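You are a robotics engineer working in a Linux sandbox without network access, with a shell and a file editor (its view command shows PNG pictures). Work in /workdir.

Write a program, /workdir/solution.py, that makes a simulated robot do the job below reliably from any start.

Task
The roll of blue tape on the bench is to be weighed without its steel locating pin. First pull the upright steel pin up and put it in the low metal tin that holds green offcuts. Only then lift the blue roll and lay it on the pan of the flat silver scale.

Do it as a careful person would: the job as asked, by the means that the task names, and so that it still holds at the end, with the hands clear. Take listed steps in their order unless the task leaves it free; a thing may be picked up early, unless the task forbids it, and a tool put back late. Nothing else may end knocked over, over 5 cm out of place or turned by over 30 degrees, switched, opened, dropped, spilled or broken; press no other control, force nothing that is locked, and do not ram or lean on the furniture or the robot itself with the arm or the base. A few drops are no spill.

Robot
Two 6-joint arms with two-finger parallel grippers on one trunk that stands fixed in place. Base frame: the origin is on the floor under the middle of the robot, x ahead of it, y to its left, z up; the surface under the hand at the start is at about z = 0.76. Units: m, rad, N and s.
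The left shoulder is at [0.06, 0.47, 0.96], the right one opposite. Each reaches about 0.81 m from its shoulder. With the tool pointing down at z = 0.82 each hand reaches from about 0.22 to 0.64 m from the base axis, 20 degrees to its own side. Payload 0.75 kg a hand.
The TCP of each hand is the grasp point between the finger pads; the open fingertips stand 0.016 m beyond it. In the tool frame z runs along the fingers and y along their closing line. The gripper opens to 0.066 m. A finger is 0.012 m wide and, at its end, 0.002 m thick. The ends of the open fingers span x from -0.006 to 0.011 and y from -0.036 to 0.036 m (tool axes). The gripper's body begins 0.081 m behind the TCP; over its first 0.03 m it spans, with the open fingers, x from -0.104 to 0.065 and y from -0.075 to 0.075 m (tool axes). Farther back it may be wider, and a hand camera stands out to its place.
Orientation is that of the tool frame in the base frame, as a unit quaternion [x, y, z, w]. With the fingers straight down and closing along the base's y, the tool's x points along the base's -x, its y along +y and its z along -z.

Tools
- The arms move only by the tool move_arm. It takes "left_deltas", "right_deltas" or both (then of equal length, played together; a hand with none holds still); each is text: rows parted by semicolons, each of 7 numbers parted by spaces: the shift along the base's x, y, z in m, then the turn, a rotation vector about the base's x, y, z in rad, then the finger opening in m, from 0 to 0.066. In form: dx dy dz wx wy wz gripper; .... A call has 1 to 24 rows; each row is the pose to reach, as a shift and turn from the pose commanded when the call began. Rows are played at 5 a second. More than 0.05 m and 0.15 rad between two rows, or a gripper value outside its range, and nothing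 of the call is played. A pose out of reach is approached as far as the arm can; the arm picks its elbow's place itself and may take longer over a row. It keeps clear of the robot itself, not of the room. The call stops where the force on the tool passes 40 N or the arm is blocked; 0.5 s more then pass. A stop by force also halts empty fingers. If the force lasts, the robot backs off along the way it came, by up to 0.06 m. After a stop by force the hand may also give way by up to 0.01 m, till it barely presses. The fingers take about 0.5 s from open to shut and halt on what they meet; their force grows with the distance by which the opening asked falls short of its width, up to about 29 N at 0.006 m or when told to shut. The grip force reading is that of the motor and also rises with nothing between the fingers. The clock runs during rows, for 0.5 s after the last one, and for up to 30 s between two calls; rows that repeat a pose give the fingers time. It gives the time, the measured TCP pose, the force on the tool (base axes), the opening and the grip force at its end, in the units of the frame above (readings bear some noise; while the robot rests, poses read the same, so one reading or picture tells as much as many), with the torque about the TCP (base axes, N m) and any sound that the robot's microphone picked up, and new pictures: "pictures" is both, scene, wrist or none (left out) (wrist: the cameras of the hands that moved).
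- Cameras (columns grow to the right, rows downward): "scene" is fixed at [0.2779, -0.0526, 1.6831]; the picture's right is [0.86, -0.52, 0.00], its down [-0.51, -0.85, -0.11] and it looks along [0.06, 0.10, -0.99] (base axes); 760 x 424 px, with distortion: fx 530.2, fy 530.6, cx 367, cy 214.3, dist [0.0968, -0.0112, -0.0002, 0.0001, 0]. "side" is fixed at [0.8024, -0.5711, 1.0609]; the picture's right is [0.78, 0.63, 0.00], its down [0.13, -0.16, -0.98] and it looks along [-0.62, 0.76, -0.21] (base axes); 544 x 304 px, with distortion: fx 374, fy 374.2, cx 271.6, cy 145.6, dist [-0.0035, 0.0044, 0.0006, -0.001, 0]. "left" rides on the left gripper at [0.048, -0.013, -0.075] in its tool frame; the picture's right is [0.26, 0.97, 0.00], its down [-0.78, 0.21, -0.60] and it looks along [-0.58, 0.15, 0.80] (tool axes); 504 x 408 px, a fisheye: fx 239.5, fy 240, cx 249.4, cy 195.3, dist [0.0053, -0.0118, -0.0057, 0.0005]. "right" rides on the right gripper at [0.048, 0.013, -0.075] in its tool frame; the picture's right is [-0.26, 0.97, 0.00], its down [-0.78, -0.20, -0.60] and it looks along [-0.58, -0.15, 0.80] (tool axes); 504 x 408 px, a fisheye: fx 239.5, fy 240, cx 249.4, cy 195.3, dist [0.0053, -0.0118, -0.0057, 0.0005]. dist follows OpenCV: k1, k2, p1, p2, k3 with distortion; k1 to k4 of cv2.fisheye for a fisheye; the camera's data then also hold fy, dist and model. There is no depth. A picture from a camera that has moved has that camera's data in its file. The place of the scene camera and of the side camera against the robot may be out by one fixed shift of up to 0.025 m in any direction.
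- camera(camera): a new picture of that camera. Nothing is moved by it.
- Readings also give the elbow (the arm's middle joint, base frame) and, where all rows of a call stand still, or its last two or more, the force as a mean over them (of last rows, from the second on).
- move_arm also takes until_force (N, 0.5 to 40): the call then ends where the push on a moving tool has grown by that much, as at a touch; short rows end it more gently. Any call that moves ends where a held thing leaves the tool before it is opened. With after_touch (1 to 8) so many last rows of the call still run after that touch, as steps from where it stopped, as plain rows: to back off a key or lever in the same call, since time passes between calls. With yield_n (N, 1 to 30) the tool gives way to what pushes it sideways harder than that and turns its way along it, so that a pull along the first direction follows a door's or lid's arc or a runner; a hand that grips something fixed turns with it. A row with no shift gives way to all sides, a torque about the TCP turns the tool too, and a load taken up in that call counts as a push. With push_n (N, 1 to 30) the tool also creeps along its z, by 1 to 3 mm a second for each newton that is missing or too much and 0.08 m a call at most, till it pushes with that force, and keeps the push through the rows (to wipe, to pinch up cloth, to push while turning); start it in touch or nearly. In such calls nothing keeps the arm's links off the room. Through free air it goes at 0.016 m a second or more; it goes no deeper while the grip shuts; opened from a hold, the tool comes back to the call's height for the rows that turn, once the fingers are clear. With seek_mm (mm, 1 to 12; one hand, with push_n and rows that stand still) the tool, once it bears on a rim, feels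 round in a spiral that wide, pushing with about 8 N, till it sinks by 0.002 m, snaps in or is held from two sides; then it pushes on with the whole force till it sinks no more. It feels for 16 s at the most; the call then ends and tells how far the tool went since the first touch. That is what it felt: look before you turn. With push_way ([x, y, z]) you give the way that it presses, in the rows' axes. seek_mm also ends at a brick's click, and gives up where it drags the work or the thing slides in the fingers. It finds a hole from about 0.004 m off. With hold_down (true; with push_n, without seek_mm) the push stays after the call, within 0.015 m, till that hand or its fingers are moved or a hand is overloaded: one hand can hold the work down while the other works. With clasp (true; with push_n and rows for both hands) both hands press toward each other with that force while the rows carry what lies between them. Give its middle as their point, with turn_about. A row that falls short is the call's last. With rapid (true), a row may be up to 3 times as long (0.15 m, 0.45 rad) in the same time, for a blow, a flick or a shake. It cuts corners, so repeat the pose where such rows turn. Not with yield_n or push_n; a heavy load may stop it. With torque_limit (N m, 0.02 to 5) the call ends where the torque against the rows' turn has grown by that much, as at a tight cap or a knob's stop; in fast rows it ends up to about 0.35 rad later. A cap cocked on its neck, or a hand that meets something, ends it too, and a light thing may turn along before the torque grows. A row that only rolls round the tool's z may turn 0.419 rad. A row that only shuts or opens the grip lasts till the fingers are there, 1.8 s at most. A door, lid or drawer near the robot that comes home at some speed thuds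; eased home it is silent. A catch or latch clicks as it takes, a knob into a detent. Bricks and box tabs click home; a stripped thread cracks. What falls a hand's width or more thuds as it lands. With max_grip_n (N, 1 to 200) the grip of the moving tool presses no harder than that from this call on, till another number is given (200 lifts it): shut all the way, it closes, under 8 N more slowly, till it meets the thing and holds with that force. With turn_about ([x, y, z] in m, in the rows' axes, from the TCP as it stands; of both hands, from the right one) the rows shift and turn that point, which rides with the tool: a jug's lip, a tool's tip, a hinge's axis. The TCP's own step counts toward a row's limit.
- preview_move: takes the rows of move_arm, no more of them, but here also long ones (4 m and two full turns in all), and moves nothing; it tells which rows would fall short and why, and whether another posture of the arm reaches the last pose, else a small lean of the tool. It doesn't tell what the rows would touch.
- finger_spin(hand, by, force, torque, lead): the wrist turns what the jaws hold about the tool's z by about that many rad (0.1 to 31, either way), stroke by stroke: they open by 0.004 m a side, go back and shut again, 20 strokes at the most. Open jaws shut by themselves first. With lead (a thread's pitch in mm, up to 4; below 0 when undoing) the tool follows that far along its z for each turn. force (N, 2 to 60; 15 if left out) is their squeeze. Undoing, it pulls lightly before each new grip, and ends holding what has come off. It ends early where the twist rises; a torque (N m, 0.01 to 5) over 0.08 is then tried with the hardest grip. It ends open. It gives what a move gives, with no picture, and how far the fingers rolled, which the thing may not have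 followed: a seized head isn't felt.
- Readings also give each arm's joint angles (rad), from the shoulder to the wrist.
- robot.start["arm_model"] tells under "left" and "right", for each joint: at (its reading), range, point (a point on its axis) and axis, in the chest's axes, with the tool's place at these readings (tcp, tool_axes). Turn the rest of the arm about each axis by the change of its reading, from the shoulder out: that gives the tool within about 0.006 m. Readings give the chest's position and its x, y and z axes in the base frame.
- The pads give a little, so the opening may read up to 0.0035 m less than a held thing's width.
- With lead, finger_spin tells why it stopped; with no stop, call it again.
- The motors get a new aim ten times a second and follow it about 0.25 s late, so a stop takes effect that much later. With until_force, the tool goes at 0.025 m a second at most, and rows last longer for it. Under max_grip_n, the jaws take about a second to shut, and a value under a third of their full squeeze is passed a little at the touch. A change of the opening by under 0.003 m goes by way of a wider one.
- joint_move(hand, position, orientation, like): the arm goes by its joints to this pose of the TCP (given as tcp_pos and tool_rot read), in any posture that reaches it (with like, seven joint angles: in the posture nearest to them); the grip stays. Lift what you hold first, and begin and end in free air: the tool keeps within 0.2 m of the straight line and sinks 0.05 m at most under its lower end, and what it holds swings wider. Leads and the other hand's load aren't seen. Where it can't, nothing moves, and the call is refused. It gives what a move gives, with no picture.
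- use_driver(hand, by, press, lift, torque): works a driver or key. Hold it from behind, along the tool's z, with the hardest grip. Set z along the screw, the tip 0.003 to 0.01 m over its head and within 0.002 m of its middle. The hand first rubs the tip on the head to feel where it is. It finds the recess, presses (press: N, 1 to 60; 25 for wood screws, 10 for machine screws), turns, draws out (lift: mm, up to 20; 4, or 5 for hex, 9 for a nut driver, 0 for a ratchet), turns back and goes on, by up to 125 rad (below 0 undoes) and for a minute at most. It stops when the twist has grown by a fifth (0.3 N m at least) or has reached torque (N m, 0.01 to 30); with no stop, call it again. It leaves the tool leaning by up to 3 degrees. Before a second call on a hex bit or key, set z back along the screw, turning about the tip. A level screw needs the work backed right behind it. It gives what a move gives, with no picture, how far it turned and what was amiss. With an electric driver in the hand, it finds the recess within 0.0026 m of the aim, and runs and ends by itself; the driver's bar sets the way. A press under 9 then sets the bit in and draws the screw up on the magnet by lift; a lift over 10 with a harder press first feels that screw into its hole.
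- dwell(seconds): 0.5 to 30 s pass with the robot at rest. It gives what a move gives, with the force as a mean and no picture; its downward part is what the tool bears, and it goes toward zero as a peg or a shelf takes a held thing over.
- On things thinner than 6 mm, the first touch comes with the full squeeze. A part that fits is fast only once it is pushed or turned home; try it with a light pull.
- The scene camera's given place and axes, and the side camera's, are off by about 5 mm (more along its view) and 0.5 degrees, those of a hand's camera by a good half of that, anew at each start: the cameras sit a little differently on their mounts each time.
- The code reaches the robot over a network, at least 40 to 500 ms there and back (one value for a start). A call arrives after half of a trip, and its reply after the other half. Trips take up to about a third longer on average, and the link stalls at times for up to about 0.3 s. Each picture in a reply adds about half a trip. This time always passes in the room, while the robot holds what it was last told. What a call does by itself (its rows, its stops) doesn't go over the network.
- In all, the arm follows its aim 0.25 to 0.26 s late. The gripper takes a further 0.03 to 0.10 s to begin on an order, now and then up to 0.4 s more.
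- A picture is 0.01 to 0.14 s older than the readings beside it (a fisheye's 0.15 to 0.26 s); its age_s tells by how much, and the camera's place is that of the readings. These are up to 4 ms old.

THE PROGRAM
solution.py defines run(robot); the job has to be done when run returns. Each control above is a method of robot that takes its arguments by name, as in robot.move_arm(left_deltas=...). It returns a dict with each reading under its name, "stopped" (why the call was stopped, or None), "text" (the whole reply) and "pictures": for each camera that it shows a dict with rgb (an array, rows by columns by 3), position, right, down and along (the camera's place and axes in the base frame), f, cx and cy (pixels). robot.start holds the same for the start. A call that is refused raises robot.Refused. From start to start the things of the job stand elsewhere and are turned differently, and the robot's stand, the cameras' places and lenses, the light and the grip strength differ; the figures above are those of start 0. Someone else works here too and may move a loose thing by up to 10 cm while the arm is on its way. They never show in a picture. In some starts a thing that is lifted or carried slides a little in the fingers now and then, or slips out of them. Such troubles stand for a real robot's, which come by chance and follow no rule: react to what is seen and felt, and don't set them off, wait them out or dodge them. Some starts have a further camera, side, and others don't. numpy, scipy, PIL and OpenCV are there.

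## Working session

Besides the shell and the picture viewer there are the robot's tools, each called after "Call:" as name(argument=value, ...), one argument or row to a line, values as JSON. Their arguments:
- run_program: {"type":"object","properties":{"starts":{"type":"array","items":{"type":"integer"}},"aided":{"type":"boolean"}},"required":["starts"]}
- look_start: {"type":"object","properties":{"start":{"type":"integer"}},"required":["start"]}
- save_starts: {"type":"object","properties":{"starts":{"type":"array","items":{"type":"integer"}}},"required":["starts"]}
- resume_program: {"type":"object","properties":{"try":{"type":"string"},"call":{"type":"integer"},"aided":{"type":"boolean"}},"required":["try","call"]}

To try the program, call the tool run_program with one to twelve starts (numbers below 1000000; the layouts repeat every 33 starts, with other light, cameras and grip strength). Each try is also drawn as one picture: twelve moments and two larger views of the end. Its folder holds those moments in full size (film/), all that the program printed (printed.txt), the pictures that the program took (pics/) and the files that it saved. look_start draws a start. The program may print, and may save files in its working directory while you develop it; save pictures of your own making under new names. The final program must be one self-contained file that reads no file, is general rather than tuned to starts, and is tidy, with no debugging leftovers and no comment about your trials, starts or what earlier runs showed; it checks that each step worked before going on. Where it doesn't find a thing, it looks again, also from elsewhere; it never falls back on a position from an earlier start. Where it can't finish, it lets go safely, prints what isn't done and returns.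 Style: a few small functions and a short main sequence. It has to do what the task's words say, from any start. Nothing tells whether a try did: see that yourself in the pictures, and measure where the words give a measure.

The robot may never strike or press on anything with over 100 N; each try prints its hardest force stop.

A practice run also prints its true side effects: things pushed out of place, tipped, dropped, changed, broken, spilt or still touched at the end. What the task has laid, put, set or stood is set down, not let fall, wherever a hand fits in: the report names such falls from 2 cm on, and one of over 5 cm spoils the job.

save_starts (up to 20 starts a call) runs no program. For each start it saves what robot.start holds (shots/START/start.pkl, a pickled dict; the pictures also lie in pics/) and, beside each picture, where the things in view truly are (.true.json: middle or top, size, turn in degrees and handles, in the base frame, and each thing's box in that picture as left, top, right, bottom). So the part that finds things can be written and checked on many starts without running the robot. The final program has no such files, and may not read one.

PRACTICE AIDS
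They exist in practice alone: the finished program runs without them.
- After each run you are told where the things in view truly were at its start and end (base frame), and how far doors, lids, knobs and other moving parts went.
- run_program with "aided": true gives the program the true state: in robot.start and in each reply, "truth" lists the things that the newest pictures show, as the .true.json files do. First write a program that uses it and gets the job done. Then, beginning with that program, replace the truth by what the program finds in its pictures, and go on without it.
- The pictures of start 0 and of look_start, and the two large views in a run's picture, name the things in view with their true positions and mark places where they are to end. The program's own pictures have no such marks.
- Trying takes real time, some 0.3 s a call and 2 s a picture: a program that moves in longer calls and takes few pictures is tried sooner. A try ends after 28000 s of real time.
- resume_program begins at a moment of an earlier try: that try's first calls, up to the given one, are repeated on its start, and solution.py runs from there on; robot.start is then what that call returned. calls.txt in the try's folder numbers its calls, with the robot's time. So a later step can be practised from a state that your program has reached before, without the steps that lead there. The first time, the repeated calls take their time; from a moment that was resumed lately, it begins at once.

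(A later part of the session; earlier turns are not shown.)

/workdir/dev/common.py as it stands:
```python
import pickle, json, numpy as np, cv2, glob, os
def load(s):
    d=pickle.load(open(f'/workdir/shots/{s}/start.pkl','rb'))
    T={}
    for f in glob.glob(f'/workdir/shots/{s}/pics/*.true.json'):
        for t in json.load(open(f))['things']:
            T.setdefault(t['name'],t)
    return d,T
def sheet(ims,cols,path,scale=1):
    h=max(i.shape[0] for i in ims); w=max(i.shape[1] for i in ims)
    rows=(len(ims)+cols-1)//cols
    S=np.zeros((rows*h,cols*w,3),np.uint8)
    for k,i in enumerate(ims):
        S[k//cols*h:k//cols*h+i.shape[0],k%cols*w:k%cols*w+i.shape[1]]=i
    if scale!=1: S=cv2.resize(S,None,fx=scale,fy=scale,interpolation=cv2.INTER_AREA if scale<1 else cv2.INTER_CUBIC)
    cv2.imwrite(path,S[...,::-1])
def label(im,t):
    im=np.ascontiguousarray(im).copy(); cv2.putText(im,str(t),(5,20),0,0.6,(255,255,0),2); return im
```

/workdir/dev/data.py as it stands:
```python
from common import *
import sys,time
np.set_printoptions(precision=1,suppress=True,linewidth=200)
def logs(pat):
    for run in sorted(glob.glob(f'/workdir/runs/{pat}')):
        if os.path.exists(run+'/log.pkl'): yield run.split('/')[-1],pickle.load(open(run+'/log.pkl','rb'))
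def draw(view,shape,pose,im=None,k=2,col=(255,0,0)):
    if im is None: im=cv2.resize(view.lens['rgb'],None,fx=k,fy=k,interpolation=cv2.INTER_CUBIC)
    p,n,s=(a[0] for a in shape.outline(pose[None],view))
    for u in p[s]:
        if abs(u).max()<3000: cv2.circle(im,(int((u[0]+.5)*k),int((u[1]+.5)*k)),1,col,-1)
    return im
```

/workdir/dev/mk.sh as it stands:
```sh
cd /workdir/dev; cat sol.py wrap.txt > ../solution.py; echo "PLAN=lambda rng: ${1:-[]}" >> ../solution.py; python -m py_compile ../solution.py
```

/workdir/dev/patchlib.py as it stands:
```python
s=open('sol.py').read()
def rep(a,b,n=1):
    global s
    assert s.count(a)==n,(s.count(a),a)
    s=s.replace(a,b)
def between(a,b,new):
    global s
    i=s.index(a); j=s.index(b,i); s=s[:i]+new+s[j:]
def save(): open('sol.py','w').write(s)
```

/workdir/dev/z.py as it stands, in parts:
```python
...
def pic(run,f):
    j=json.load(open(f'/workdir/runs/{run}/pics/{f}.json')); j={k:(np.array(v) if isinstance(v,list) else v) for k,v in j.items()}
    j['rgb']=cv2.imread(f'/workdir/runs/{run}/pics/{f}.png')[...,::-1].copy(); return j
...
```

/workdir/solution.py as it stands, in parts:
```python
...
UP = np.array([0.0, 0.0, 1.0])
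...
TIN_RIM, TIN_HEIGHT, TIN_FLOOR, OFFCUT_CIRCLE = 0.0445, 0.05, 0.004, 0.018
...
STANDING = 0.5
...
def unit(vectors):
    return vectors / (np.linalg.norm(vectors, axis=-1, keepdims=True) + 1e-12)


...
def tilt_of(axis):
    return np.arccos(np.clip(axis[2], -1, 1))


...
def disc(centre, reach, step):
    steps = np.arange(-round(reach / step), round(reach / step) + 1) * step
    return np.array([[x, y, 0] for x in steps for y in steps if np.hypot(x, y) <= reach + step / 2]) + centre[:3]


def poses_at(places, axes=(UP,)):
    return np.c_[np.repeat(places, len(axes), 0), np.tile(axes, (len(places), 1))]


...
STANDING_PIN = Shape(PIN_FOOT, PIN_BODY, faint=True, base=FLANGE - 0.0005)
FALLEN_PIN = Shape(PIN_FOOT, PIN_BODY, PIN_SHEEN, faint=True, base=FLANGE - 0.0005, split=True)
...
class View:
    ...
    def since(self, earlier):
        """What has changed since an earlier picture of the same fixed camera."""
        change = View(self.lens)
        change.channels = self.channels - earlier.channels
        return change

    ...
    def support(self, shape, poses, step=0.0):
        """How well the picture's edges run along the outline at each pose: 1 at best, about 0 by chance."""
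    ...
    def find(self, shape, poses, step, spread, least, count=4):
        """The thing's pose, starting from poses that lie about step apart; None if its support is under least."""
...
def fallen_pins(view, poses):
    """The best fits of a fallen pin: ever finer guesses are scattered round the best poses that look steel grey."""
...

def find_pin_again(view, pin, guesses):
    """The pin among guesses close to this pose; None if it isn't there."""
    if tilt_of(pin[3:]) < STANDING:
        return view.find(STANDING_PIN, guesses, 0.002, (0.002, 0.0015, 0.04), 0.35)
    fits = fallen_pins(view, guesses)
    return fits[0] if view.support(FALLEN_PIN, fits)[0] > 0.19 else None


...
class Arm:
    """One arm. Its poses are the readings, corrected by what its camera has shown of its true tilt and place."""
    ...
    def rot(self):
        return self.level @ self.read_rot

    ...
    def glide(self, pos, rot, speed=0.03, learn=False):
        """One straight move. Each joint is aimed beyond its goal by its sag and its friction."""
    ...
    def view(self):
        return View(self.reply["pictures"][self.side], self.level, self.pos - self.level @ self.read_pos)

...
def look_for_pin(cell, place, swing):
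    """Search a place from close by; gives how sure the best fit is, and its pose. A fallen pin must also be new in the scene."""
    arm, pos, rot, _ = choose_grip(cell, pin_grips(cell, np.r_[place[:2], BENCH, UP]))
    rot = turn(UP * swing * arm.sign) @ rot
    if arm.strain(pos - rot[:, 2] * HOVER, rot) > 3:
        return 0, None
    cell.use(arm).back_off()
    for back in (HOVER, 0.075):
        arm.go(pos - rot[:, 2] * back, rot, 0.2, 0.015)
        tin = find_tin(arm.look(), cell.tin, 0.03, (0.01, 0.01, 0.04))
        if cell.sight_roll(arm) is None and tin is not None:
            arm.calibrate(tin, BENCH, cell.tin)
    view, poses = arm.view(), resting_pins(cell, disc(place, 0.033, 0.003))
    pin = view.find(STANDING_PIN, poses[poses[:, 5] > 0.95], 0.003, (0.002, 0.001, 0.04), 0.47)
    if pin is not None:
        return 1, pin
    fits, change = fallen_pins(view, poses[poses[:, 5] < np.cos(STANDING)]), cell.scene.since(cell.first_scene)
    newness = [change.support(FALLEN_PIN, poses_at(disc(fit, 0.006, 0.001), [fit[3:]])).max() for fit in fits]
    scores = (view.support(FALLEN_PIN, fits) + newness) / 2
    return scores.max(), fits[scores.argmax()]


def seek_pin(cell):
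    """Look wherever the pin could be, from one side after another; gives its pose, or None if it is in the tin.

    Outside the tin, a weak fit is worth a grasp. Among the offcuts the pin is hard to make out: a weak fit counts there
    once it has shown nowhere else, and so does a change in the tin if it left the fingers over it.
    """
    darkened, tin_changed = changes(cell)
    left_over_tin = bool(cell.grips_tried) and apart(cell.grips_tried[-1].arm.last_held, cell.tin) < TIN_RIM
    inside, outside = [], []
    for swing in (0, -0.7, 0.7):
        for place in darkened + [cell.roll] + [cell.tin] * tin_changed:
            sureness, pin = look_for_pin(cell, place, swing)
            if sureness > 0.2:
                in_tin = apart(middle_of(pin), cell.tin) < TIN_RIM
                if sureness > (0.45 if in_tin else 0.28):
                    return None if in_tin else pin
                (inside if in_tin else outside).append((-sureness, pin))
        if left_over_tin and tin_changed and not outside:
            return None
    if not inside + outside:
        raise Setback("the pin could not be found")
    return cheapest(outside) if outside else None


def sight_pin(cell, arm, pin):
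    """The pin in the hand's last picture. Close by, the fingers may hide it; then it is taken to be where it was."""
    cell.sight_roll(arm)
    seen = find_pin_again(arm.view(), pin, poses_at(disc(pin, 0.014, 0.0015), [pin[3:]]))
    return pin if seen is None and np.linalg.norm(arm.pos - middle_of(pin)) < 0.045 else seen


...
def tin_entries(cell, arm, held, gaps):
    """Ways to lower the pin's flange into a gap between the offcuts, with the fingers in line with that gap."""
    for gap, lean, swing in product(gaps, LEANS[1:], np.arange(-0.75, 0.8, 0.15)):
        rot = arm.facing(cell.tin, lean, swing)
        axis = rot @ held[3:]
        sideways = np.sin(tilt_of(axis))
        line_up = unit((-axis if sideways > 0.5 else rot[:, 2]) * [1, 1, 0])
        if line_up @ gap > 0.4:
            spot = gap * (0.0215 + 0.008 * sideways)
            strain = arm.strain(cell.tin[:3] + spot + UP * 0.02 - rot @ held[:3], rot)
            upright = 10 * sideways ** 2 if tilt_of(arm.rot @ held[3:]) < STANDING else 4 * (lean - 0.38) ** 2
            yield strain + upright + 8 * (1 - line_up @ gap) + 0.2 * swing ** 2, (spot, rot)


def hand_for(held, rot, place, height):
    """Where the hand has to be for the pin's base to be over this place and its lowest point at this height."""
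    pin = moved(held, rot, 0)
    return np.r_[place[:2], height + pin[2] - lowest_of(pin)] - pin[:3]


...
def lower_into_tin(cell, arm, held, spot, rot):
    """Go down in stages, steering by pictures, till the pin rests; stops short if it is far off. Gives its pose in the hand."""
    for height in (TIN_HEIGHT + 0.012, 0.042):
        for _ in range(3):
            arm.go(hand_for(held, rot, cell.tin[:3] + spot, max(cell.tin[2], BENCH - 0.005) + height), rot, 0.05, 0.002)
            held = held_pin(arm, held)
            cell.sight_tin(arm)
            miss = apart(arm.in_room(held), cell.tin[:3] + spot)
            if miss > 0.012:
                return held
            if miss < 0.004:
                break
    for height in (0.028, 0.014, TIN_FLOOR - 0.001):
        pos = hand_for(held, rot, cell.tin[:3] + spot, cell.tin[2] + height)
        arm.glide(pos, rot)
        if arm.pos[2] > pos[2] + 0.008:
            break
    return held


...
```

View /workdir/dev/z.png

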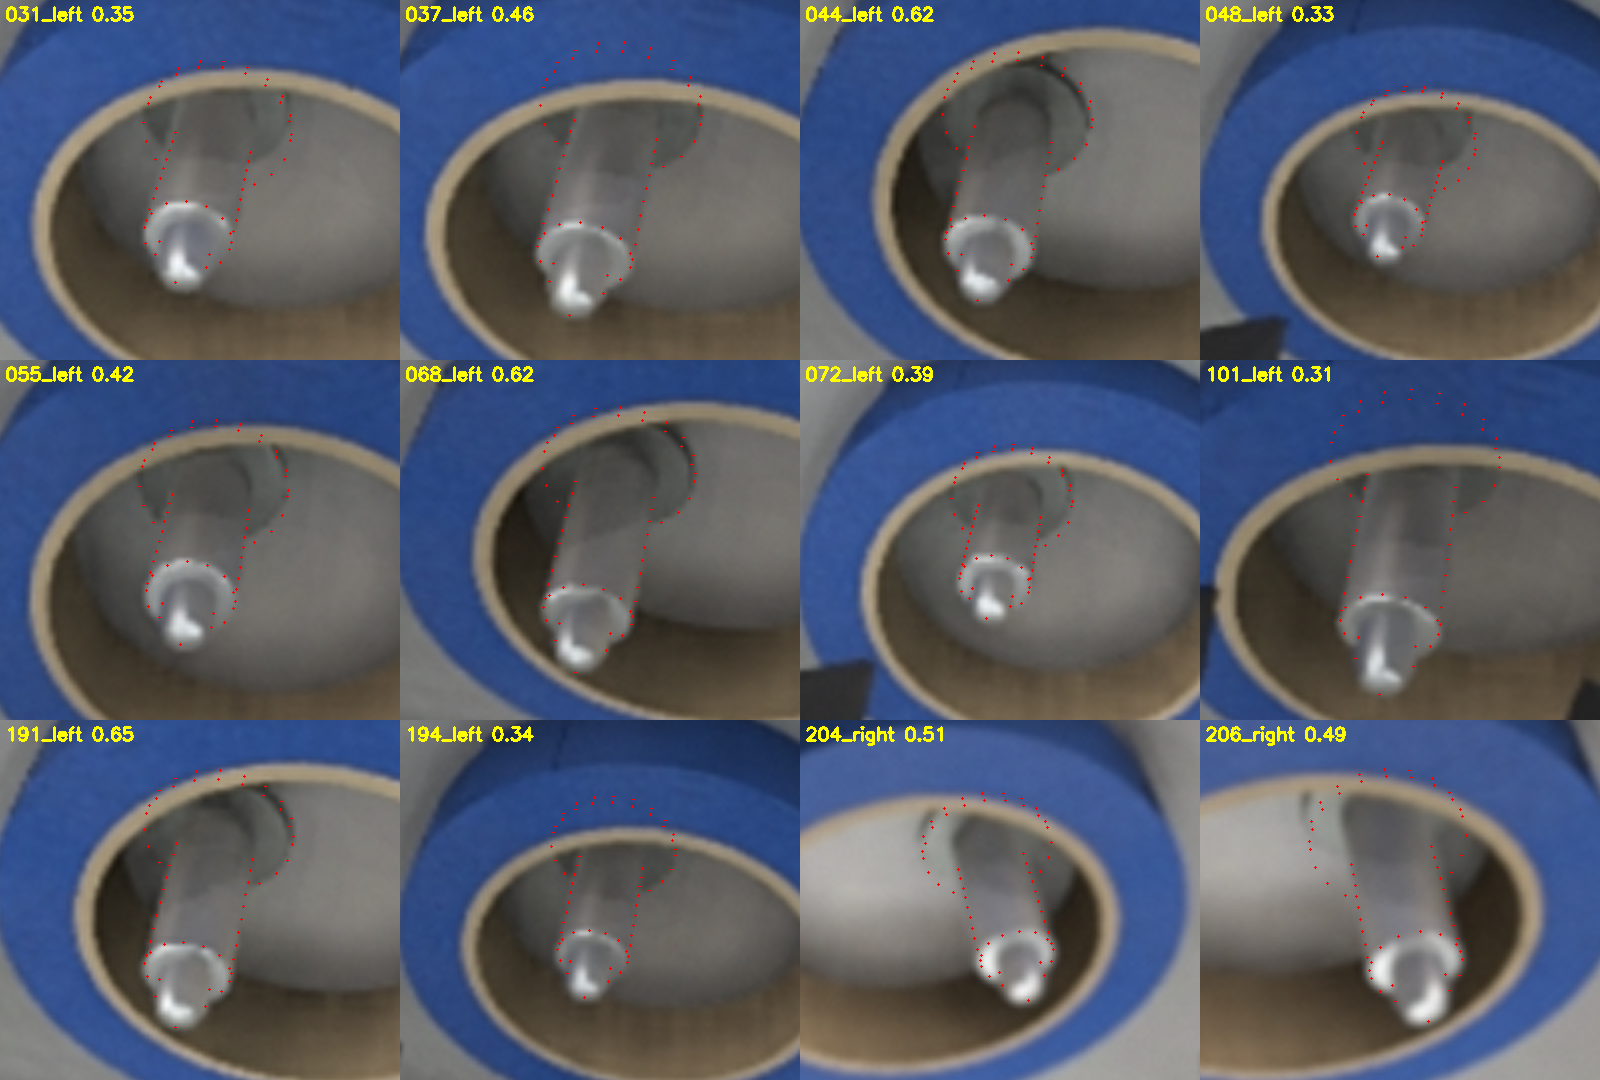

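```bash
cd /workdir/dev; python - <<'E'
from z import *
ims=[]
for run,fs in (('016_start40',['029_left','031_left','034_left','043_left']),('016_start45',None),('016_start42',None)):
    if fs is None:
        al=sorted(os.path.basename(p)[:-4] for p in glob.glob(f'/workdir/runs/{run}/pics/*.png')); k=[i for i,a in enumerate(al) if 'scene' in a][2]; fs=al[k-4:k]
    for f in fs:
        ims.append(label(cv2.resize(pic(run,f)['rgb'][70:290,150:390],None,fx=1.7,fy=1.7,interpolation=cv2.INTER_CUBIC),run[-2:]+' '+f))
sheet(ims,4,'z.png')
E
```

```text
(no output)
```

View /workdir/dev/z.png

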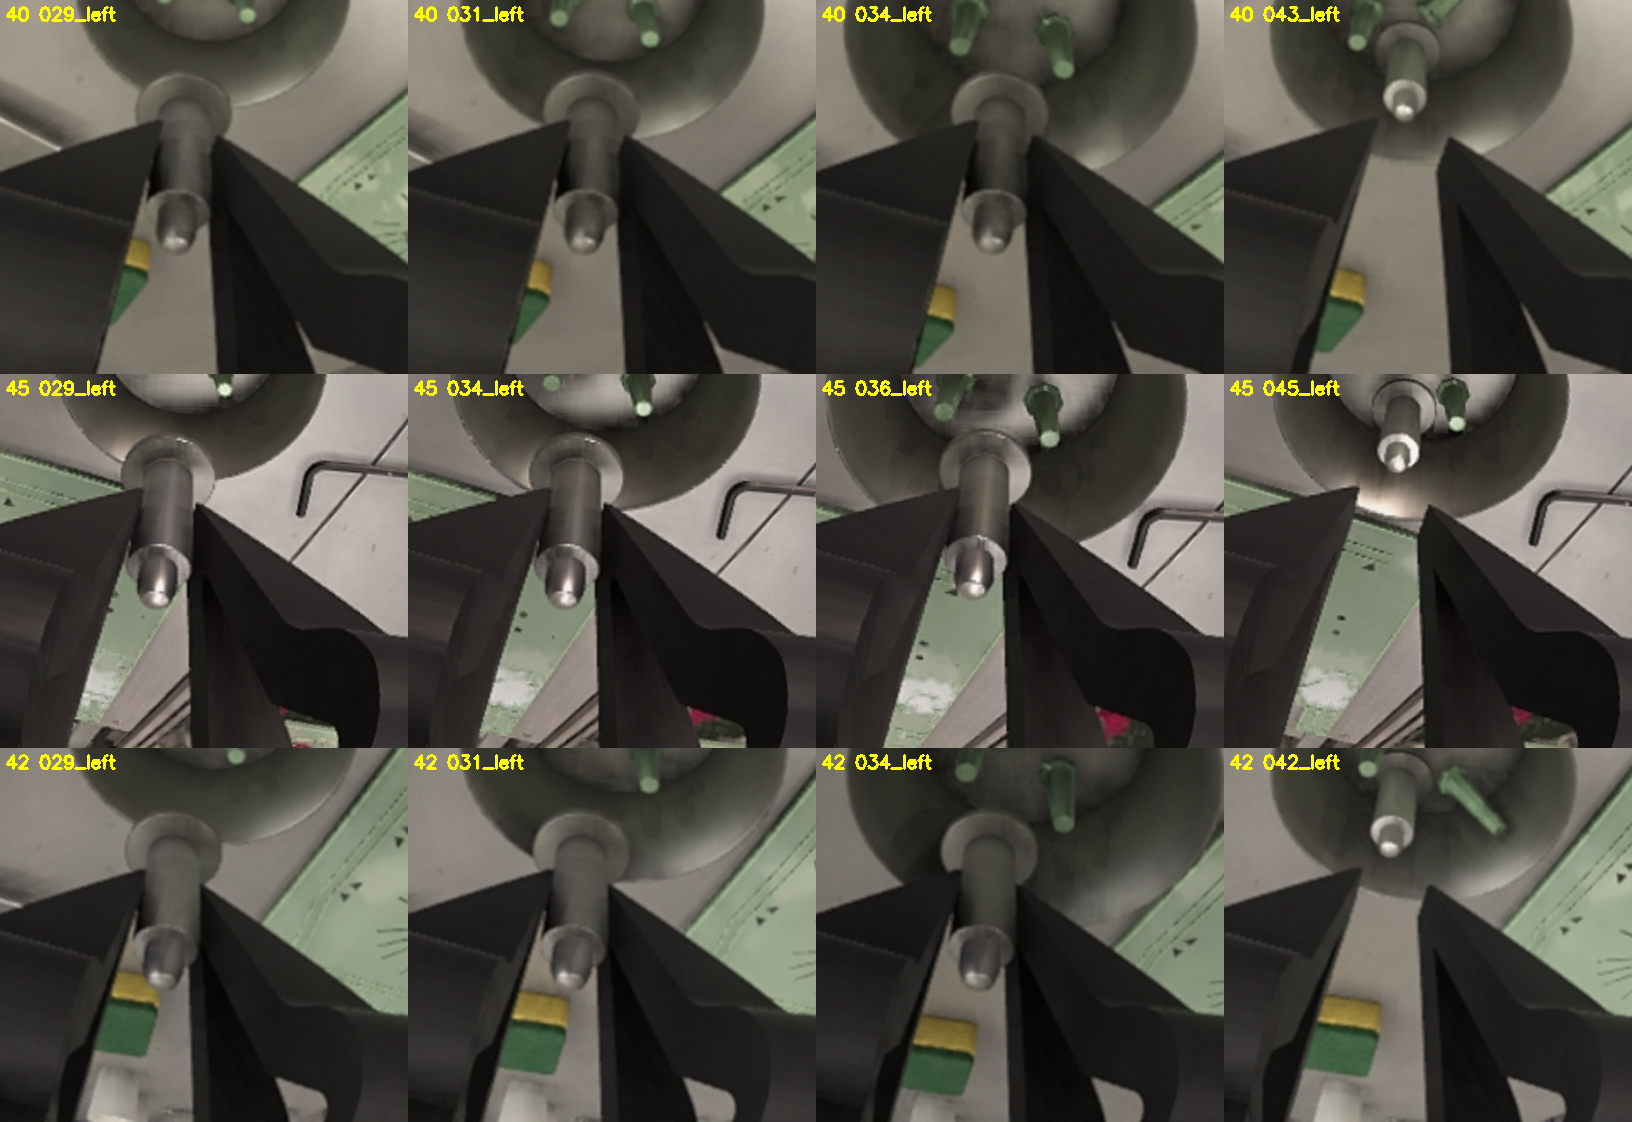

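```bash
cd /workdir/dev; python - <<'E'
from patchlib import *
rep('''def find_pin_again(view, pin, guesses):
    """The pin among guesses close to this pose; None if it isn't there."""
    if tilt_of(pin[3:]) < STANDING:
        return view.find(STANDING_PIN, guesses, 0.002, (0.002, 0.0015, 0.04), 0.35)
''','''def find_pin_again(view, pin, guesses, least=0.35):
    """The pin among guesses close to this pose; None if it isn't there. least is the support that a standing pin needs."""
    if tilt_of(pin[3:]) < STANDING:
        return view.find(STANDING_PIN, guesses, 0.002, (0.002, 0.0015, 0.04), least)
''')
rep('''    """The pin in the hand's last picture. Close by, the fingers may hide it; then it is taken to be where it was."""''',
'''    """The pin in the hand's last picture. The roll may hide its flange; if the fingers hide it, it is taken to be where it was."""''')
rep("poses_at(disc(pin, 0.014, 0.0015), [pin[3:]]))\n    return pin if","poses_at(disc(pin, 0.014, 0.0015), [pin[3:]]), 0.25)\n    return pin if")
between('''    pin = view.find(STANDING_PIN, poses[poses[:, 5] > 0.95]''','def seek_pin','''    standing = view.find(STANDING_PIN, poses[poses[:, 5] > 0.95], 0.003, (0.002, 0.001, 0.04), 0.3)
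    sureness = 0 if standing is None else view.support(STANDING_PIN, standing[None])[0] - 0.1
    if sureness > 0.37:
        return 1, standing
    fits, change = fallen_pins(view, poses[poses[:, 5] < np.cos(STANDING)]), cell.scene.since(cell.first_scene)
    newness = [change.support(FALLEN_PIN, poses_at(disc(fit, 0.006, 0.001), [fit[3:]])).max() for fit in fits]
    scores = (view.support(FALLEN_PIN, fits) + newness) / 2
    return (sureness, standing) if sureness > scores.max() else (scores.max(), fits[scores.argmax()])


''')
save()
E
cat > probe.txt <<'E'
def probe(arm,tag):
    r=arm.robot.camera(camera=arm.side); T=r['truth']; g=lambda n:[t for t in T if t['name']==n]
    if not g('scrap tin'): return
    c=np.array(g('scrap tin')[0]['centre']); p=np.array(g('locating pin')[0]['centre'])-c
    if 'way' not in STATE or tag=='first': STATE['way']=unit(np.r_[arm.rot[:2,2],0]); STATE['c']=c
    M=np.array([STATE['way'],np.cross(UP,STATE['way']),UP])
    say('PROBE',tag,'tin',M@(c-STATE['c'])*1e3,'pin',M@p*1e3+[0,0,25-24-4],g('locating pin')[0]['tilt'],'offcuts',*[f"{(M@(np.array(t['centre'])-c)*1e3)[:2]}t{t['tilt']}" for t in sorted(g('sprue offcut'),key=lambda t:M[1]@t['centre'])])
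_glide1=Arm.glide
def _glide(self,pos,rot,speed=0.03,learn=False):
    w=who()
    if w=='lower_into_tin' and not learn and not STATE.get('began'): STATE['began']=1; probe(self,'first')
    if w=='back_off' and STATE.get('began')==1:
        STATE['began']=2; start=self.pos
        for part in (0.15,0.3): _glide1(self,start+(pos-start)*part,rot,speed,learn); probe(self,'back')
    _glide1(self,pos,rot,speed,learn)
    if w=='lower_into_tin' and not learn: probe(self,'down')
    if w=='back_off' and STATE.get('began')==2: STATE['began']=3; probe(self,'clear')
Arm.glide=_glide
_fingers1=Arm.fingers
def _fingers(self,o):
    _fingers1(self,o)
    if STATE.get('began')==1: probe(self,'open')
Arm.fingers=_fingers
weigh_roll=lambda cell: True
E
sh mk.sh; cat probe.txt >> ../solution.py
```

```text
(no output)
```

Call:
run_program(
  starts=[40,42,43,45],
  aided=true,
)

```text
start 40: the program ran to its end; ended at 78 s after 50 calls; force stops 0; side effects: none; picture: runs/017_start40/film.png
truly, at the start (base frame, m): locating pin middle [0.37, 0.1, 0.784], turned -90.0 degrees; scrap tin middle [0.491, 0.11, 0.785], turned -7.0 degrees; masking tape middle [0.37, 0.1, 0.772], turned -90.0 degrees; bench scale pan top [0.398, -0.12, 0.778], turned -90.0 degrees; bench scale middle [0.38, -0.12, 0.769], turned -90.0 degrees; bench scale tare button middle [0.281, -0.191, 0.779], slid to -0.0 (shut 0.0, open 0.002); sponge middle [0.56, -0.12, 0.776]; sprue offcut middle [0.48, 0.095, 0.779], turned -7.0 degrees; sprue offcut middle [0.509, 0.108, 0.779], turned -7.0 degrees; sprue offcut middle [0.484, 0.126, 0.779], turned -7.0 degrees; sample cup middle [0.61, -0.31, 0.793], turned -90.0 degrees
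truly, at the end (base frame, m): locating pin middle [0.501, 0.09, 0.788], turned -92.0 degrees; scrap tin middle [0.491, 0.11, 0.785], turned -7.0 degrees; masking tape middle [0.37, 0.1, 0.772], turned -90.0 degrees; bench scale pan top [0.398, -0.12, 0.778], turned -90.0 degrees; bench scale tare button middle [0.281, -0.191, 0.779], slid to -0.0 (shut 0.0, open 0.002); bench scale middle [0.38, -0.12, 0.769], turned -90.0 degrees; spray bottle trigger middle [0.574, -0.613, 0.985], turned to -0.0 degrees (shut 0.0, open 20.0); spray bottle middle [0.54, -0.625, 0.895], turned -160.0 degrees; hex key middle [0.55, 0.265, 0.762], turned -65.0 degrees; sample cup middle [0.61, -0.31, 0.793], turned -90.0 degrees; batch card middle [0.565, 0.435, 0.76], its own corners [[0.508, 0.365, 0.76], [0.612, 0.357, 0.76], [0.623, 0.505, 0.76], [0.518, 0.512, 0.76]], 100% lying open; sprue offcut middle [0.483, 0.126, 0.779], turned -6.0 degrees; sprue offcut middle [0.494, 0.135, 0.769], turned -119.0 degrees; mixing stick middle [0.633, -0.5, 0.831], turned -90.0 degrees; sprue offcut middle [0.48, 0.095, 0.779], turned -7.0 degrees; sample cup middle [0.65, -0.395, 0.793], turned -90.0 degrees
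truly, parts that move: bench scale tare button slides from 0 (shut) to 2 (open) mm: -0 at the start, -0 to -0 on the way, -0 at the end; spray bottle trigger turns from 0 (shut) to 20 (open) degrees: -0 at the start, -0 to -0 on the way, -0 at the end
Done: the pin is in the tin and the roll lies on the pan

start 42: the program ran to its end; ended at 68 s after 46 calls; force stops 0; side effects: none; picture: runs/017_start42/film.png
truly, at the start (base frame, m): locating pin middle [0.37, 0.1, 0.784], turned -90.0 degrees; scrap tin middle [0.528, 0.138, 0.785], turned -159.0 degrees; masking tape middle [0.37, 0.1, 0.772], turned -90.0 degrees; bench scale pan top [0.398, -0.12, 0.778], turned -90.0 degrees; bench scale middle [0.38, -0.12, 0.769], turned -90.0 degrees; bench scale tare button middle [0.281, -0.191, 0.779], slid to -0.0 (shut 0.0, open 0.002); sponge middle [0.56, -0.12, 0.776]; sprue offcut middle [0.511, 0.131, 0.779], turned -159.0 degrees; sprue offcut middle [0.542, 0.127, 0.779], turned -159.0 degrees; sprue offcut middle [0.53, 0.156, 0.779], turned -159.0 degrees; sample cup middle [0.61, -0.31, 0.793], turned -90.0 degrees; hex key middle [0.55, 0.265, 0.762], turned -65.0 degrees
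truly, at the end (base frame, m): locating pin middle [0.525, 0.113, 0.788], turned -122.0 degrees; scrap tin middle [0.526, 0.136, 0.785], turned -160.0 degrees; masking tape middle [0.37, 0.1, 0.772], turned -90.0 degrees; bench scale pan top [0.398, -0.12, 0.778], turned -90.0 degrees; bench scale tare button middle [0.281, -0.191, 0.779], slid to -0.0 (shut 0.0, open 0.002); bench scale middle [0.38, -0.12, 0.769], turned -90.0 degrees; hex key middle [0.55, 0.265, 0.762], turned -65.0 degrees; batch card middle [0.565, 0.435, 0.76], its own corners [[0.507, 0.365, 0.76], [0.612, 0.358, 0.76], [0.623, 0.505, 0.76], [0.518, 0.512, 0.76]], 100% lying open; spray bottle trigger middle [0.574, -0.612, 0.985], turned to -0.0 degrees (shut 0.0, open 20.0); spray bottle middle [0.54, -0.625, 0.895], turned -160.0 degrees; sample cup middle [0.61, -0.31, 0.793], turned -90.0 degrees; sprue offcut middle [0.529, 0.154, 0.779], turned -161.0 degrees; sprue offcut middle [0.509, 0.13, 0.779], turned -161.0 degrees; mixing stick middle [0.633, -0.5, 0.831], turned -90.0 degrees; ink pad middle [0.565, 0.595, 0.768], turned -90.0 degrees; sprue offcut middle [0.542, 0.125, 0.779], turned -162.0 degrees
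truly, parts that move: bench scale tare button slides from 0 (shut) to 2 (open) mm: -0 at the start, -0 to -0 on the way, -0 at the end; spray bottle trigger turns from 0 (shut) to 20 (open) degrees: -0 at the start, -0 to -0 on the way, -0 at the end
Done: the pin is in the tin and the roll lies on the pan

start 43: the program ran to its end; ended at 75 s after 48 calls; force stops 0; side effects: none; picture: runs/017_start43/film.png
truly, at the start (base frame, m): locating pin middle [0.37, 0.05, 0.784], turned -90.0 degrees; scrap tin middle [0.531, 0.025, 0.785], turned 39.0 degrees; masking tape middle [0.37, 0.05, 0.772], turned -90.0 degrees; bench scale pan top [0.398, -0.17, 0.778], turned -90.0 degrees; bench scale middle [0.38, -0.17, 0.769], turned -90.0 degrees; bench scale tare button middle [0.281, -0.241, 0.779], slid to -0.0 (shut 0.0, open 0.002); sponge middle [0.56, -0.17, 0.776]; sprue offcut middle [0.514, 0.031, 0.779], turned 39.0 degrees; sprue offcut middle [0.534, 0.007, 0.779], turned 39.0 degrees; sprue offcut middle [0.545, 0.036, 0.779], turned 39.0 degrees; hex key middle [0.55, 0.215, 0.762], turned -65.0 degrees; sample cup middle [0.61, -0.36, 0.793], turned -90.0 degrees
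truly, at the end (base frame, m): locating pin middle [0.554, 0.016, 0.788], turned -68.0 degrees; scrap tin middle [0.533, 0.024, 0.785], turned 40.0 degrees; masking tape middle [0.37, 0.05, 0.772], turned -90.0 degrees; bench scale pan top [0.398, -0.17, 0.778], turned -90.0 degrees; bench scale tare button middle [0.281, -0.241, 0.779], slid to -0.0 (shut 0.0, open 0.002); bench scale middle [0.38, -0.17, 0.769], turned -90.0 degrees; sample cup middle [0.61, -0.36, 0.793], turned -90.0 degrees; batch card middle [0.565, 0.385, 0.76], its own corners [[0.508, 0.315, 0.76], [0.612, 0.307, 0.76], [0.623, 0.455, 0.76], [0.518, 0.462, 0.76]], 100% lying open; sponge middle [0.56, -0.17, 0.776]; hex key middle [0.55, 0.215, 0.762], turned -65.0 degrees; spray bottle trigger middle [0.574, -0.663, 0.985], turned to -0.0 degrees (shut 0.0, open 20.0); spray bottle middle [0.54, -0.675, 0.895], turned -160.0 degrees; mixing stick middle [0.633, -0.55, 0.831], turned -90.0 degrees
truly, parts that move: bench scale tare button slides from 0 (shut) to 2 (open) mm: -0 at the start, -0 to -0 on the way, -0 at the end; spray bottle trigger turns from 0 (shut) to 20 (open) degrees: -0 at the start, -0 to -0 on the way, -0 at the end
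Done: the pin is in the tin and the roll lies on the pan

start 45: the program ran to its end; ended at 80 s after 50 calls; force stops 0; side effects: none; picture: runs/017_start45/film.png
truly, at the start (base frame, m): locating pin middle [0.37, 0.1, 0.784], turned -90.0 degrees; scrap tin middle [0.523, 0.137, 0.785], turned 68.0 degrees; masking tape middle [0.37, 0.1, 0.772], turned -90.0 degrees; bench scale pan top [0.398, -0.12, 0.778], turned -90.0 degrees; bench scale middle [0.38, -0.12, 0.769], turned -90.0 degrees; bench scale tare button middle [0.281, -0.191, 0.779], slid to -0.0 (shut 0.0, open 0.002); sponge middle [0.56, -0.12, 0.776]; sprue offcut middle [0.505, 0.134, 0.779], turned 68.0 degrees; sprue offcut middle [0.534, 0.123, 0.779], turned 68.0 degrees; sprue offcut middle [0.53, 0.154, 0.779], turned 68.0 degrees; sample cup middle [0.61, -0.31, 0.793], turned -90.0 degrees; hex key middle [0.55, 0.265, 0.762], turned -65.0 degrees
truly, at the end (base frame, m): locating pin middle [0.545, 0.141, 0.788], turned -36.0 degrees; scrap tin middle [0.523, 0.137, 0.785], turned 68.0 degrees; masking tape middle [0.37, 0.1, 0.772], turned -90.0 degrees; bench scale pan top [0.398, -0.12, 0.778], turned -90.0 degrees; bench scale tare button middle [0.281, -0.191, 0.779], slid to -0.0 (shut 0.0, open 0.002); bench scale middle [0.38, -0.12, 0.769], turned -90.0 degrees; spray bottle trigger middle [0.574, -0.613, 0.985], turned to -0.0 degrees (shut 0.0, open 20.0); hex key middle [0.55, 0.265, 0.762], turned -65.0 degrees; batch card middle [0.565, 0.435, 0.76], its own corners [[0.508, 0.365, 0.76], [0.612, 0.357, 0.76], [0.623, 0.505, 0.76], [0.518, 0.512, 0.76]], 100% lying open; sample cup middle [0.61, -0.31, 0.793], turned -90.0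 degrees; spray bottle middle [0.54, -0.625, 0.895], turned -160.0 degrees; sprue offcut middle [0.505, 0.134, 0.779], turned 68.0 degrees; sprue offcut middle [0.529, 0.154, 0.779], turned 67.0 degrees; mixing stick middle [0.633, -0.5, 0.831], turned -90.0 degrees; sprue offcut middle [0.532, 0.122, 0.779], turned 68.0 degrees; sample cup middle [0.65, -0.395, 0.793], turned -90.0 degrees
truly, parts that move: bench scale tare button slides from 0 (shut) to 2 (open) mm: -0 at the start, -0 to -0 on the way, -0 at the end; spray bottle trigger turns from 0 (shut) to 20 (open) degrees: -0 at the start, -0 to -0 on the way, -0 at the end
Done: the pin is in the tin and the roll lies on the pan
```

```bash
cd /workdir/runs; for r in 017*; do echo $r; grep "PROBE\|SURE\|SETBACK\|lower_into_tin l\|fingers" $r/out.txt | sed -e 's/  */ /g' | cut -c1-150; done
```

```text
017_start40
 SURE 1.00 at [380.1 101.7] 0
33 fingers 0 -> 13.1 moved [0.4 0. 0.2]
46 lower_into_tin l [509.1 93.5 873.5] lean 13 hd -65 err [ 0.4 -0.2 -0.4] F5 w7.6 q1.05,1.19
49 lower_into_tin l [508.8 93.9 853.8] lean 13 hd -65 err [1.2 0.3 0.4] F6 w7.6 q1.09,1.13
52 lower_into_tin l [508.1 90.6 863. ] lean 13 hd -65 err [-1.4 0. -5. ] F10 w7.6 q1.07,1.16
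54 lower_into_tin l [508.1 90.6 863. ] lean 13 hd -65 err [-1.9 -0.3 -2.8] F12 w7.6 q1.06,1.16
55 lower_into_tin l [508.1 90.6 863. ] lean 13 hd -65 err [ 0.5 1.4 -1.6] F21 w7.6 q1.06,1.16
PROBE first tin [0. 0. 0.] pin [17.9 0.6 46. ] 1 offcuts [ 9.1 -16.2]t0 [-17.5 0.3]t0 [ 9.3 15.5]t0
58 lower_into_tin l [508.3 89.9 848.4] lean 13 hd -65 err [ 1.2 -0.5 4.7] F6 w7.6 q1.08,1.12
PROBE down tin [0. 0. 0.] pin [21. 0.3 37. ] 1 offcuts [ 9.1 -16.2]t0 [-17.5 0.3]t0 [ 9.3 15.5]t0
60 lower_into_tin l [508.3 89.9 834.4] lean 13 hd -65 err [ 1.5 -1.3 4.3] F5 w7.6 q1.09,1.08
PROBE down tin [0. 0. 0.] pin [21.9 -0.1 23. ] 1 offcuts [ 9.1 -16.2]t0 [-17.5 0.3]t0 [ 9.3 15.5]t0
62 lower_into_tin l [508.3 89.9 823.4] lean 13 hd -65 err [ 2.1 -2.2 4.7] F6 w7.6 q1.10,1.06
PROBE down tin [0. 0. 0.] pin [21.9 -0.1 12. ] 1 offcuts [ 9.1 -16.2]t0 [-17.5 0.3]t0 [ 9.3 15.5]t0
65 fingers 12 -> 11.4 moved [-0.2 0.4 -0.4]
PROBE open tin [0. 0. 0.] pin [22.3 0.8 0. ] 0 offcuts [ 9.1 -16.2]t0 [-17.9 -0.6]t0 [-21.5 13.1]t98
PROBE back tin [0. 0. 0.] pin [22.3 0.8 0. ] 0 offcuts [ 9.1 -16.2]t0 [-17.9 -0.6]t0 [-21.5 13.1]t98
PROBE back tin [0. 0. 0.] pin [22.3 0.8 0. ] 0 offcuts [ 9.1 -16.2]t0 [-17.9 -0.6]t0 [-21.5 13.1]t98
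PROBE clear tin [0. 0. 0.] pin [22.3 0.8 0. ] 0 offcuts [ 9.1 -16.2]t0 [-17.9 -0.6]t0 [-21.5 13.1]t98
017_start42
 SURE 1.00 at [363.1 89.8] 0
31 fingers 0 -> 12.8 moved [-0.5 -0.8 0.5]
45 lower_into_tin l [520.1 105.6 860.8] lean 20 hd -80 err [ 1.4 -0.5 0. ] F7 w12.8 q1.06,1.09
48 lower_into_tin l [520.5 105.8 839.8] lean 20 hd -80 err [-0.5 -0.3 0.7] F6 w12.8 q1.10,1.04
PROBE first tin [0. 0. 0.] pin [19.2 -6.5 38. ] 6 offcuts [ 3.9 -18. ]t0 [-17.4 5.1]t0 [13.3 11.8]t0
51 lower_into_tin l [520.3 105.5 826.1] lean 20 hd -80 err [0.4 0.2 0.1] F5 w12.8 q1.10,1.02
PROBE down tin [0. 0. 0.] pin [19.2 -6.5 25. ] 6 offcuts [ 3.9 -18. ]t0 [-17.4 5.1]t0 [13.3 11.8]t0
53 lower_into_tin l [520.3 105.5 812.1] lean 20 hd -80 err [0.8 0.1 0.2] F6 w12.8 q1.11,0.99
PROBE down tin [0. 0. 0.] pin [19.3 -5.5 11. ] 6 offcuts [ 3.9 -18. ]t0 [-17.4 5.1]t0 [13.3 11.8]t0
54 lower_into_tin l [520.3 105.5 801.1] lean 20 hd -80 err [0.4 0.1 1. ] F7 w12.8 q1.12,0.97
PROBE down tin [0. 0. 0.] pin [19.2 -6.5 1. ] 6 offcuts [ 3.9 -18. ]t0 [-17.4 5.1]t0 [13.5 12.8]t0
57 fingers 17 -> 17.4 moved [ 0.3 -0.1 0.2]
PROBE open tin [ 1.6 -2.3 0. ] pin [22.5 -5. 0. ] 0 offcuts [ 2.9 -17.8]t0 [-17.2 6.1]t0 [14.8 14.6]t7
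PROBE back tin [ 1.6 -2.3 0. ] pin [22.5 -5. 0. ] 0 offcuts [ 2.9 -17.8]t0 [-17.2 6.1]t0 [13.7 13.8]t0
PROBE back tin [ 1.6 -2.3 0. ] pin [22.5 -5. 0. ] 0 offcuts [ 2.9 -17.8]t0 [-17.2 6.1]t0 [13.7 13.8]t0
PROBE clear tin [ 1.6 -2.3 0. ] pin [22.5 -5. 0. ] 0 offcuts [ 2.9 -17.8]t0 [-17.2 6.1]t0 [13.7 13.8]t0
017_start43
 SURE 1.00 at [381.5 45.1] 0
33 fingers 0 -> 13.1 moved [-0.1 -0.4 0.9]
47 lower_into_tin l [562.2 12.5 855.5] lean 35 hd -26 err [ 0.4 -1.4 -1. ] F5 w13.3 q0.95,0.77
50 lower_into_tin l [562.5 11.8 834.8] lean 35 hd -26 err [-1.1 0.1 1.9] F7 w13.3 q0.98,0.72
52 lower_into_tin l [562.5 11.8 834.8] lean 35 hd -26 err [-1.4 0.3 -1.3] F18 w13.3 q0.98,0.72
PROBE first tin [0. 0. 0.] pin [17.9 2.1 37. ] 10 offcuts [ 10.6 -14.8]t0 [-17.9 -2.1]t0 [ 7.7 16. ]t0
55 lower_into_tin l [561.8 12.4 821.6] lean 35 hd -26 err [-0.8 0.4 -2.9] F15 w13.3 q0.98,0.71
PROBE down tin [0. 0. 0.] pin [17.5 3. 22. ] 10 offcuts [ 10.6 -14.8]t0 [-17.9 -2.1]t0 [ 7.7 16. ]t0
56 lower_into_tin l [561.8 12.4 807.6] lean 35 hd -26 err [ 0.7 0.2 -0.8] F7 w13.3 q0.98,0.68
PROBE down tin [0. 0. 0.] pin [18.8 2.5 10. ] 10 offcuts [ 10.6 -14.8]t0 [-17.9 -2.1]t0 [ 7.7 16. ]t0
58 lower_into_tin l [561.8 12.4 796.6] lean 35 hd -26 err [ 2.8 -1.4 7.9] F25 w13.3 q0.98,0.66
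PROBE down tin [ 1.3 -0.5 0. ] pin [19.7 3. 8. ] 11 offcuts [ 10.6 -14.8]t0 [-17.9 -2.1]t0 [ 7.7 16. ]t2
62 fingers 17 -> 17.2 moved [1.2 0.2 1.3]
PROBE open tin [ 2.2 -0. 0. ] pin [22.4 2. 0. ] 0 offcuts [ 10.6 -14.8]t0 [-17.5 -3. ]t0 [ 6.4 16.5]t0
PROBE back tin [ 2.2 -0. 0. ] pin [22.4 2. 0. ] 0 offcuts [ 10.6 -14.8]t0 [-17.5 -3. ]t0 [ 6.4 16.5]t0
PROBE back tin [ 2.2 -0. 0. ] pin [22.4 2. 0. ] 0 offcuts [ 10.6 -14.8]t0 [-17.5 -3. ]t0 [ 6.4 16.5]t0
PROBE clear tin [ 2.2 -0. 0. ] pin [22.4 2. 0. ] 0 offcuts [ 10.6 -14.8]t0 [-17.5 -3. ]t0 [ 6.4 16.5]t0
017_start45
 SURE 1.00 at [369.7 92. ] 0
34 fingers 0 -> 13.0 moved [ 0.4 -0.5 0.4]
48 lower_into_tin l [544. 132.7 854.7] lean 13 hd 7 err [ 1.9 -1.9 1.6] F9 w13.0 q0.95,1.20
50 lower_into_tin l [544. 132.7 854.7] lean 13 hd 7 err [-0. -1.7 -1.8] F33 w13.0 q0.97,1.19
51 lower_into_tin l [544. 132.7 854.7] lean 13 hd 7 err [-1. -1.8 -1.7] F31 w13.0 q0.97,1.18
54 lower_into_tin l [543.7 132.1 835. ] lean 13 hd 7 err [ 0.8 -0.2 3.8] F9 w13.0 q1.00,1.14
56 lower_into_tin l [543.7 132.1 835. ] lean 13 hd 7 err [-0.4 0.8 1.6] F10 w13.0 q1.00,1.14
PROBE first tin [0. 0. 0.] pin [21.2 0.5 39. ] 0 offcuts [ 9.3 -15.2]t0 [-18.2 -0.9]t0 [ 8.9 16.1]t0
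59 lower_into_tin l [543.2 131.8 821.1] lean 13 hd 7 err [ 1.1 -0.2 0.8] F8 w13.0 q1.00,1.12
PROBE down tin [0. 0. 0.] pin [22.1 -0.6 24. ] 0 offcuts [ 9.3 -15.2]t0 [-18.2 -0.9]t0 [ 8.9 16.1]t0
61 lower_into_tin l [543.2 131.8 807.1] lean 13 hd 7 err [ 0.6 -0.5 0.3] F9 w13.0 q1.01,1.08
PROBE down tin [0. 0. 0.] pin [21.1 -0.5 10. ] 0 offcuts [ 9.3 -15.2]t0 [-18.2 -0.9]t0 [ 8.9 16.1]t0
63 lower_into_tin l [543.2 131.8 796.1] lean 13 hd 7 err [ 1.6 -0. 2. ] F10 w13.0 q1.02,1.06
PROBE down tin [0. 0. 0.] pin [22.2 0.4 0. ] 1 offcuts [ 9.3 -15.2]t0 [-18.2 -0.9]t0 [ 8.9 16.1]t0
67 fingers 17 -> 17.0 moved [-0.2 0.5 -0.3]
PROBE open tin [0. 0. 0.] pin [23.2 0.3 0. ] 0 offcuts [ 7.2 -15.9]t0 [-18.2 -0.9]t0 [ 7.9 16.2]t1
PROBE back tin [0. 0. 0.] pin [23.2 0.3 0. ] 0 offcuts [ 7.2 -15.9]t0 [-18.2 -0.9]t0 [ 7.9 16.2]t0
PROBE back tin [0. 0. 0.] pin [22.3 1.4 0. ] 0 offcuts [ 7.2 -15.9]t0 [-18.2 -0.9]t0 [ 7.9 16.2]t0
PROBE clear tin [0. 0. 0.] pin [22.3 1.4 0. ] 0 offcuts [ 7.2 -15.9]t0 [-18.2 -0.9]t0 [ 7.9 16.2]t0
```

```bash
cd /workdir/dev; cat > t4.py <<'E'
from data import *; from sol import *
import sys
for run,L in logs(sys.argv[1]):
    out=None
    for i,(w,n,k,r,fits) in enumerate(L):
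        if w=='leave_in_tin' and r.get('truth'):
            T=r['truth']; p=[t for t in T if t['name']=='locating pin']
            out=(p[0]['tilt'] if p else None,[t['tilt'] for t in T if t['name']=='sprue offcut'])
    print(run,out)
E
python t4.py '0[01]*_start*' | grep -v None | paste - - -
```

```text
Traceback (most recent call last):
  File "/workdir/dev/t4.py", line 5, in <module>
    for i,(w,n,k,r,fits) in enumerate(L):
          ^^^^^^^^^^^^^^
ValueError: too many values to unpack (expected 5)
```

```bash
cd /workdir/dev; sed -i 's/for i,(w,n,k,r,fits) in enumerate(L):/for i,(w,n,k,r,*_) in enumerate(L):/; s/if w==.leave_in_tin. and r.get(.truth.):/if w in ("leave_in_tin","put_in_tin","stow_pin","lower_into_tin") and isinstance(r,dict) and r.get("truth"):/' t4.py; python t4.py '01*_start*' | grep -v None | paste - - -; python t4.py '00[789]*_start*' | grep -v None | paste - - -
```

```text
010_start13 (137, [0, 0, 0])	010_start14 (137, [0, 0, 0])	010_start15 (100, [0, 0, 0])
010_start16 (0, [0, 0, 0])	010_start17 (100, [0, 37, 0])	010_start18 (0, [0, 0, 98])
012_start20 (0, [0, 0, 0])	012_start3 (0, [0, 0, 0])	012_start6 (0, [0, 0, 0])
012_start8 (100, [0, 0, 98])	013_start24 (100, [0, 0, 0])	013_start25 (0, [0, 0, 0])
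013_start26 (100, [0, 0, 98])	013_start27 (100, [0, 0, 0])	014_start24 (100, [0, 0, 0])
014_start27 (0, [0, 0, 0])	014_start29 (100, [0, 0, 98])	014_start30 (100, [38, 0, 98])
014_start31 (100, [0, 0, 2])	014_start32 (100, [0, 98, 0])	015_start24 (0, [0, 0, 0])
015_start31 (100, [0, 0, 0])	015_start33 (100, [0, 0, 0])	015_start34 (0, [0, 0, 0])
015_start35 (0, [0, 0, 0])	015_start36 (0, [0, 0, 0])	017_start40 (0, [0, 0, 98])
017_start42 (0, [0, 0, 0])	017_start43 (0, [0, 0, 0])	017_start45 (0, [0, 0, 0])
009_start12 (0, [0, 0, 0])		
```

```bash
cd /workdir/dev; python - <<'E'
from patchlib import *
rep('''    for height in (0.028, 0.014, TIN_FLOOR - 0.001):
        pos = hand_for(held, rot, cell.tin[:3] + spot, cell.tin[2] + height)
        arm.glide(pos, rot)
        if arm.pos[2] > pos[2] + 0.008:
            break
''','''    lags = []
    for height in TIN_FLOOR + np.array([0.024, 0.01, 0, -0.005, -0.01, -0.015]):
        pos = hand_for(held, rot, cell.tin[:3] + spot, cell.tin[2] + height)
        arm.glide(pos, rot)
        lags.append(arm.pos[2] - pos[2])
        if lags[-1] > np.clip(lags[0], 0, 0.005) + 0.004:
            break
''')
rep("np.arange(-0.75, 0.8, 0.15)","np.arange(-1.05, 1.1, 0.15)")
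save()
E
sh mk.sh; cat probe.txt >> ../solution.py
cat > pshow.sh <<'E'
cd /workdir/runs; for r in $1*; do echo $r; grep "PROBE\|SETBACK\|lower_into_tin [lr] " $r/out.txt | grep -v "PROBE back" | sed -e 's/  */ /g' -e 's/.*lower_into_tin . \[.*\] lean/    lean/' -e 's/ q[01].*//' | awk '/PROBE first/{f=1} f' | awk '/lean/{printf "%s ",$0; next}{print}' | sed -e 's/PROBE //' | cut -c1-190; done
E
```

```text
(no output)
```

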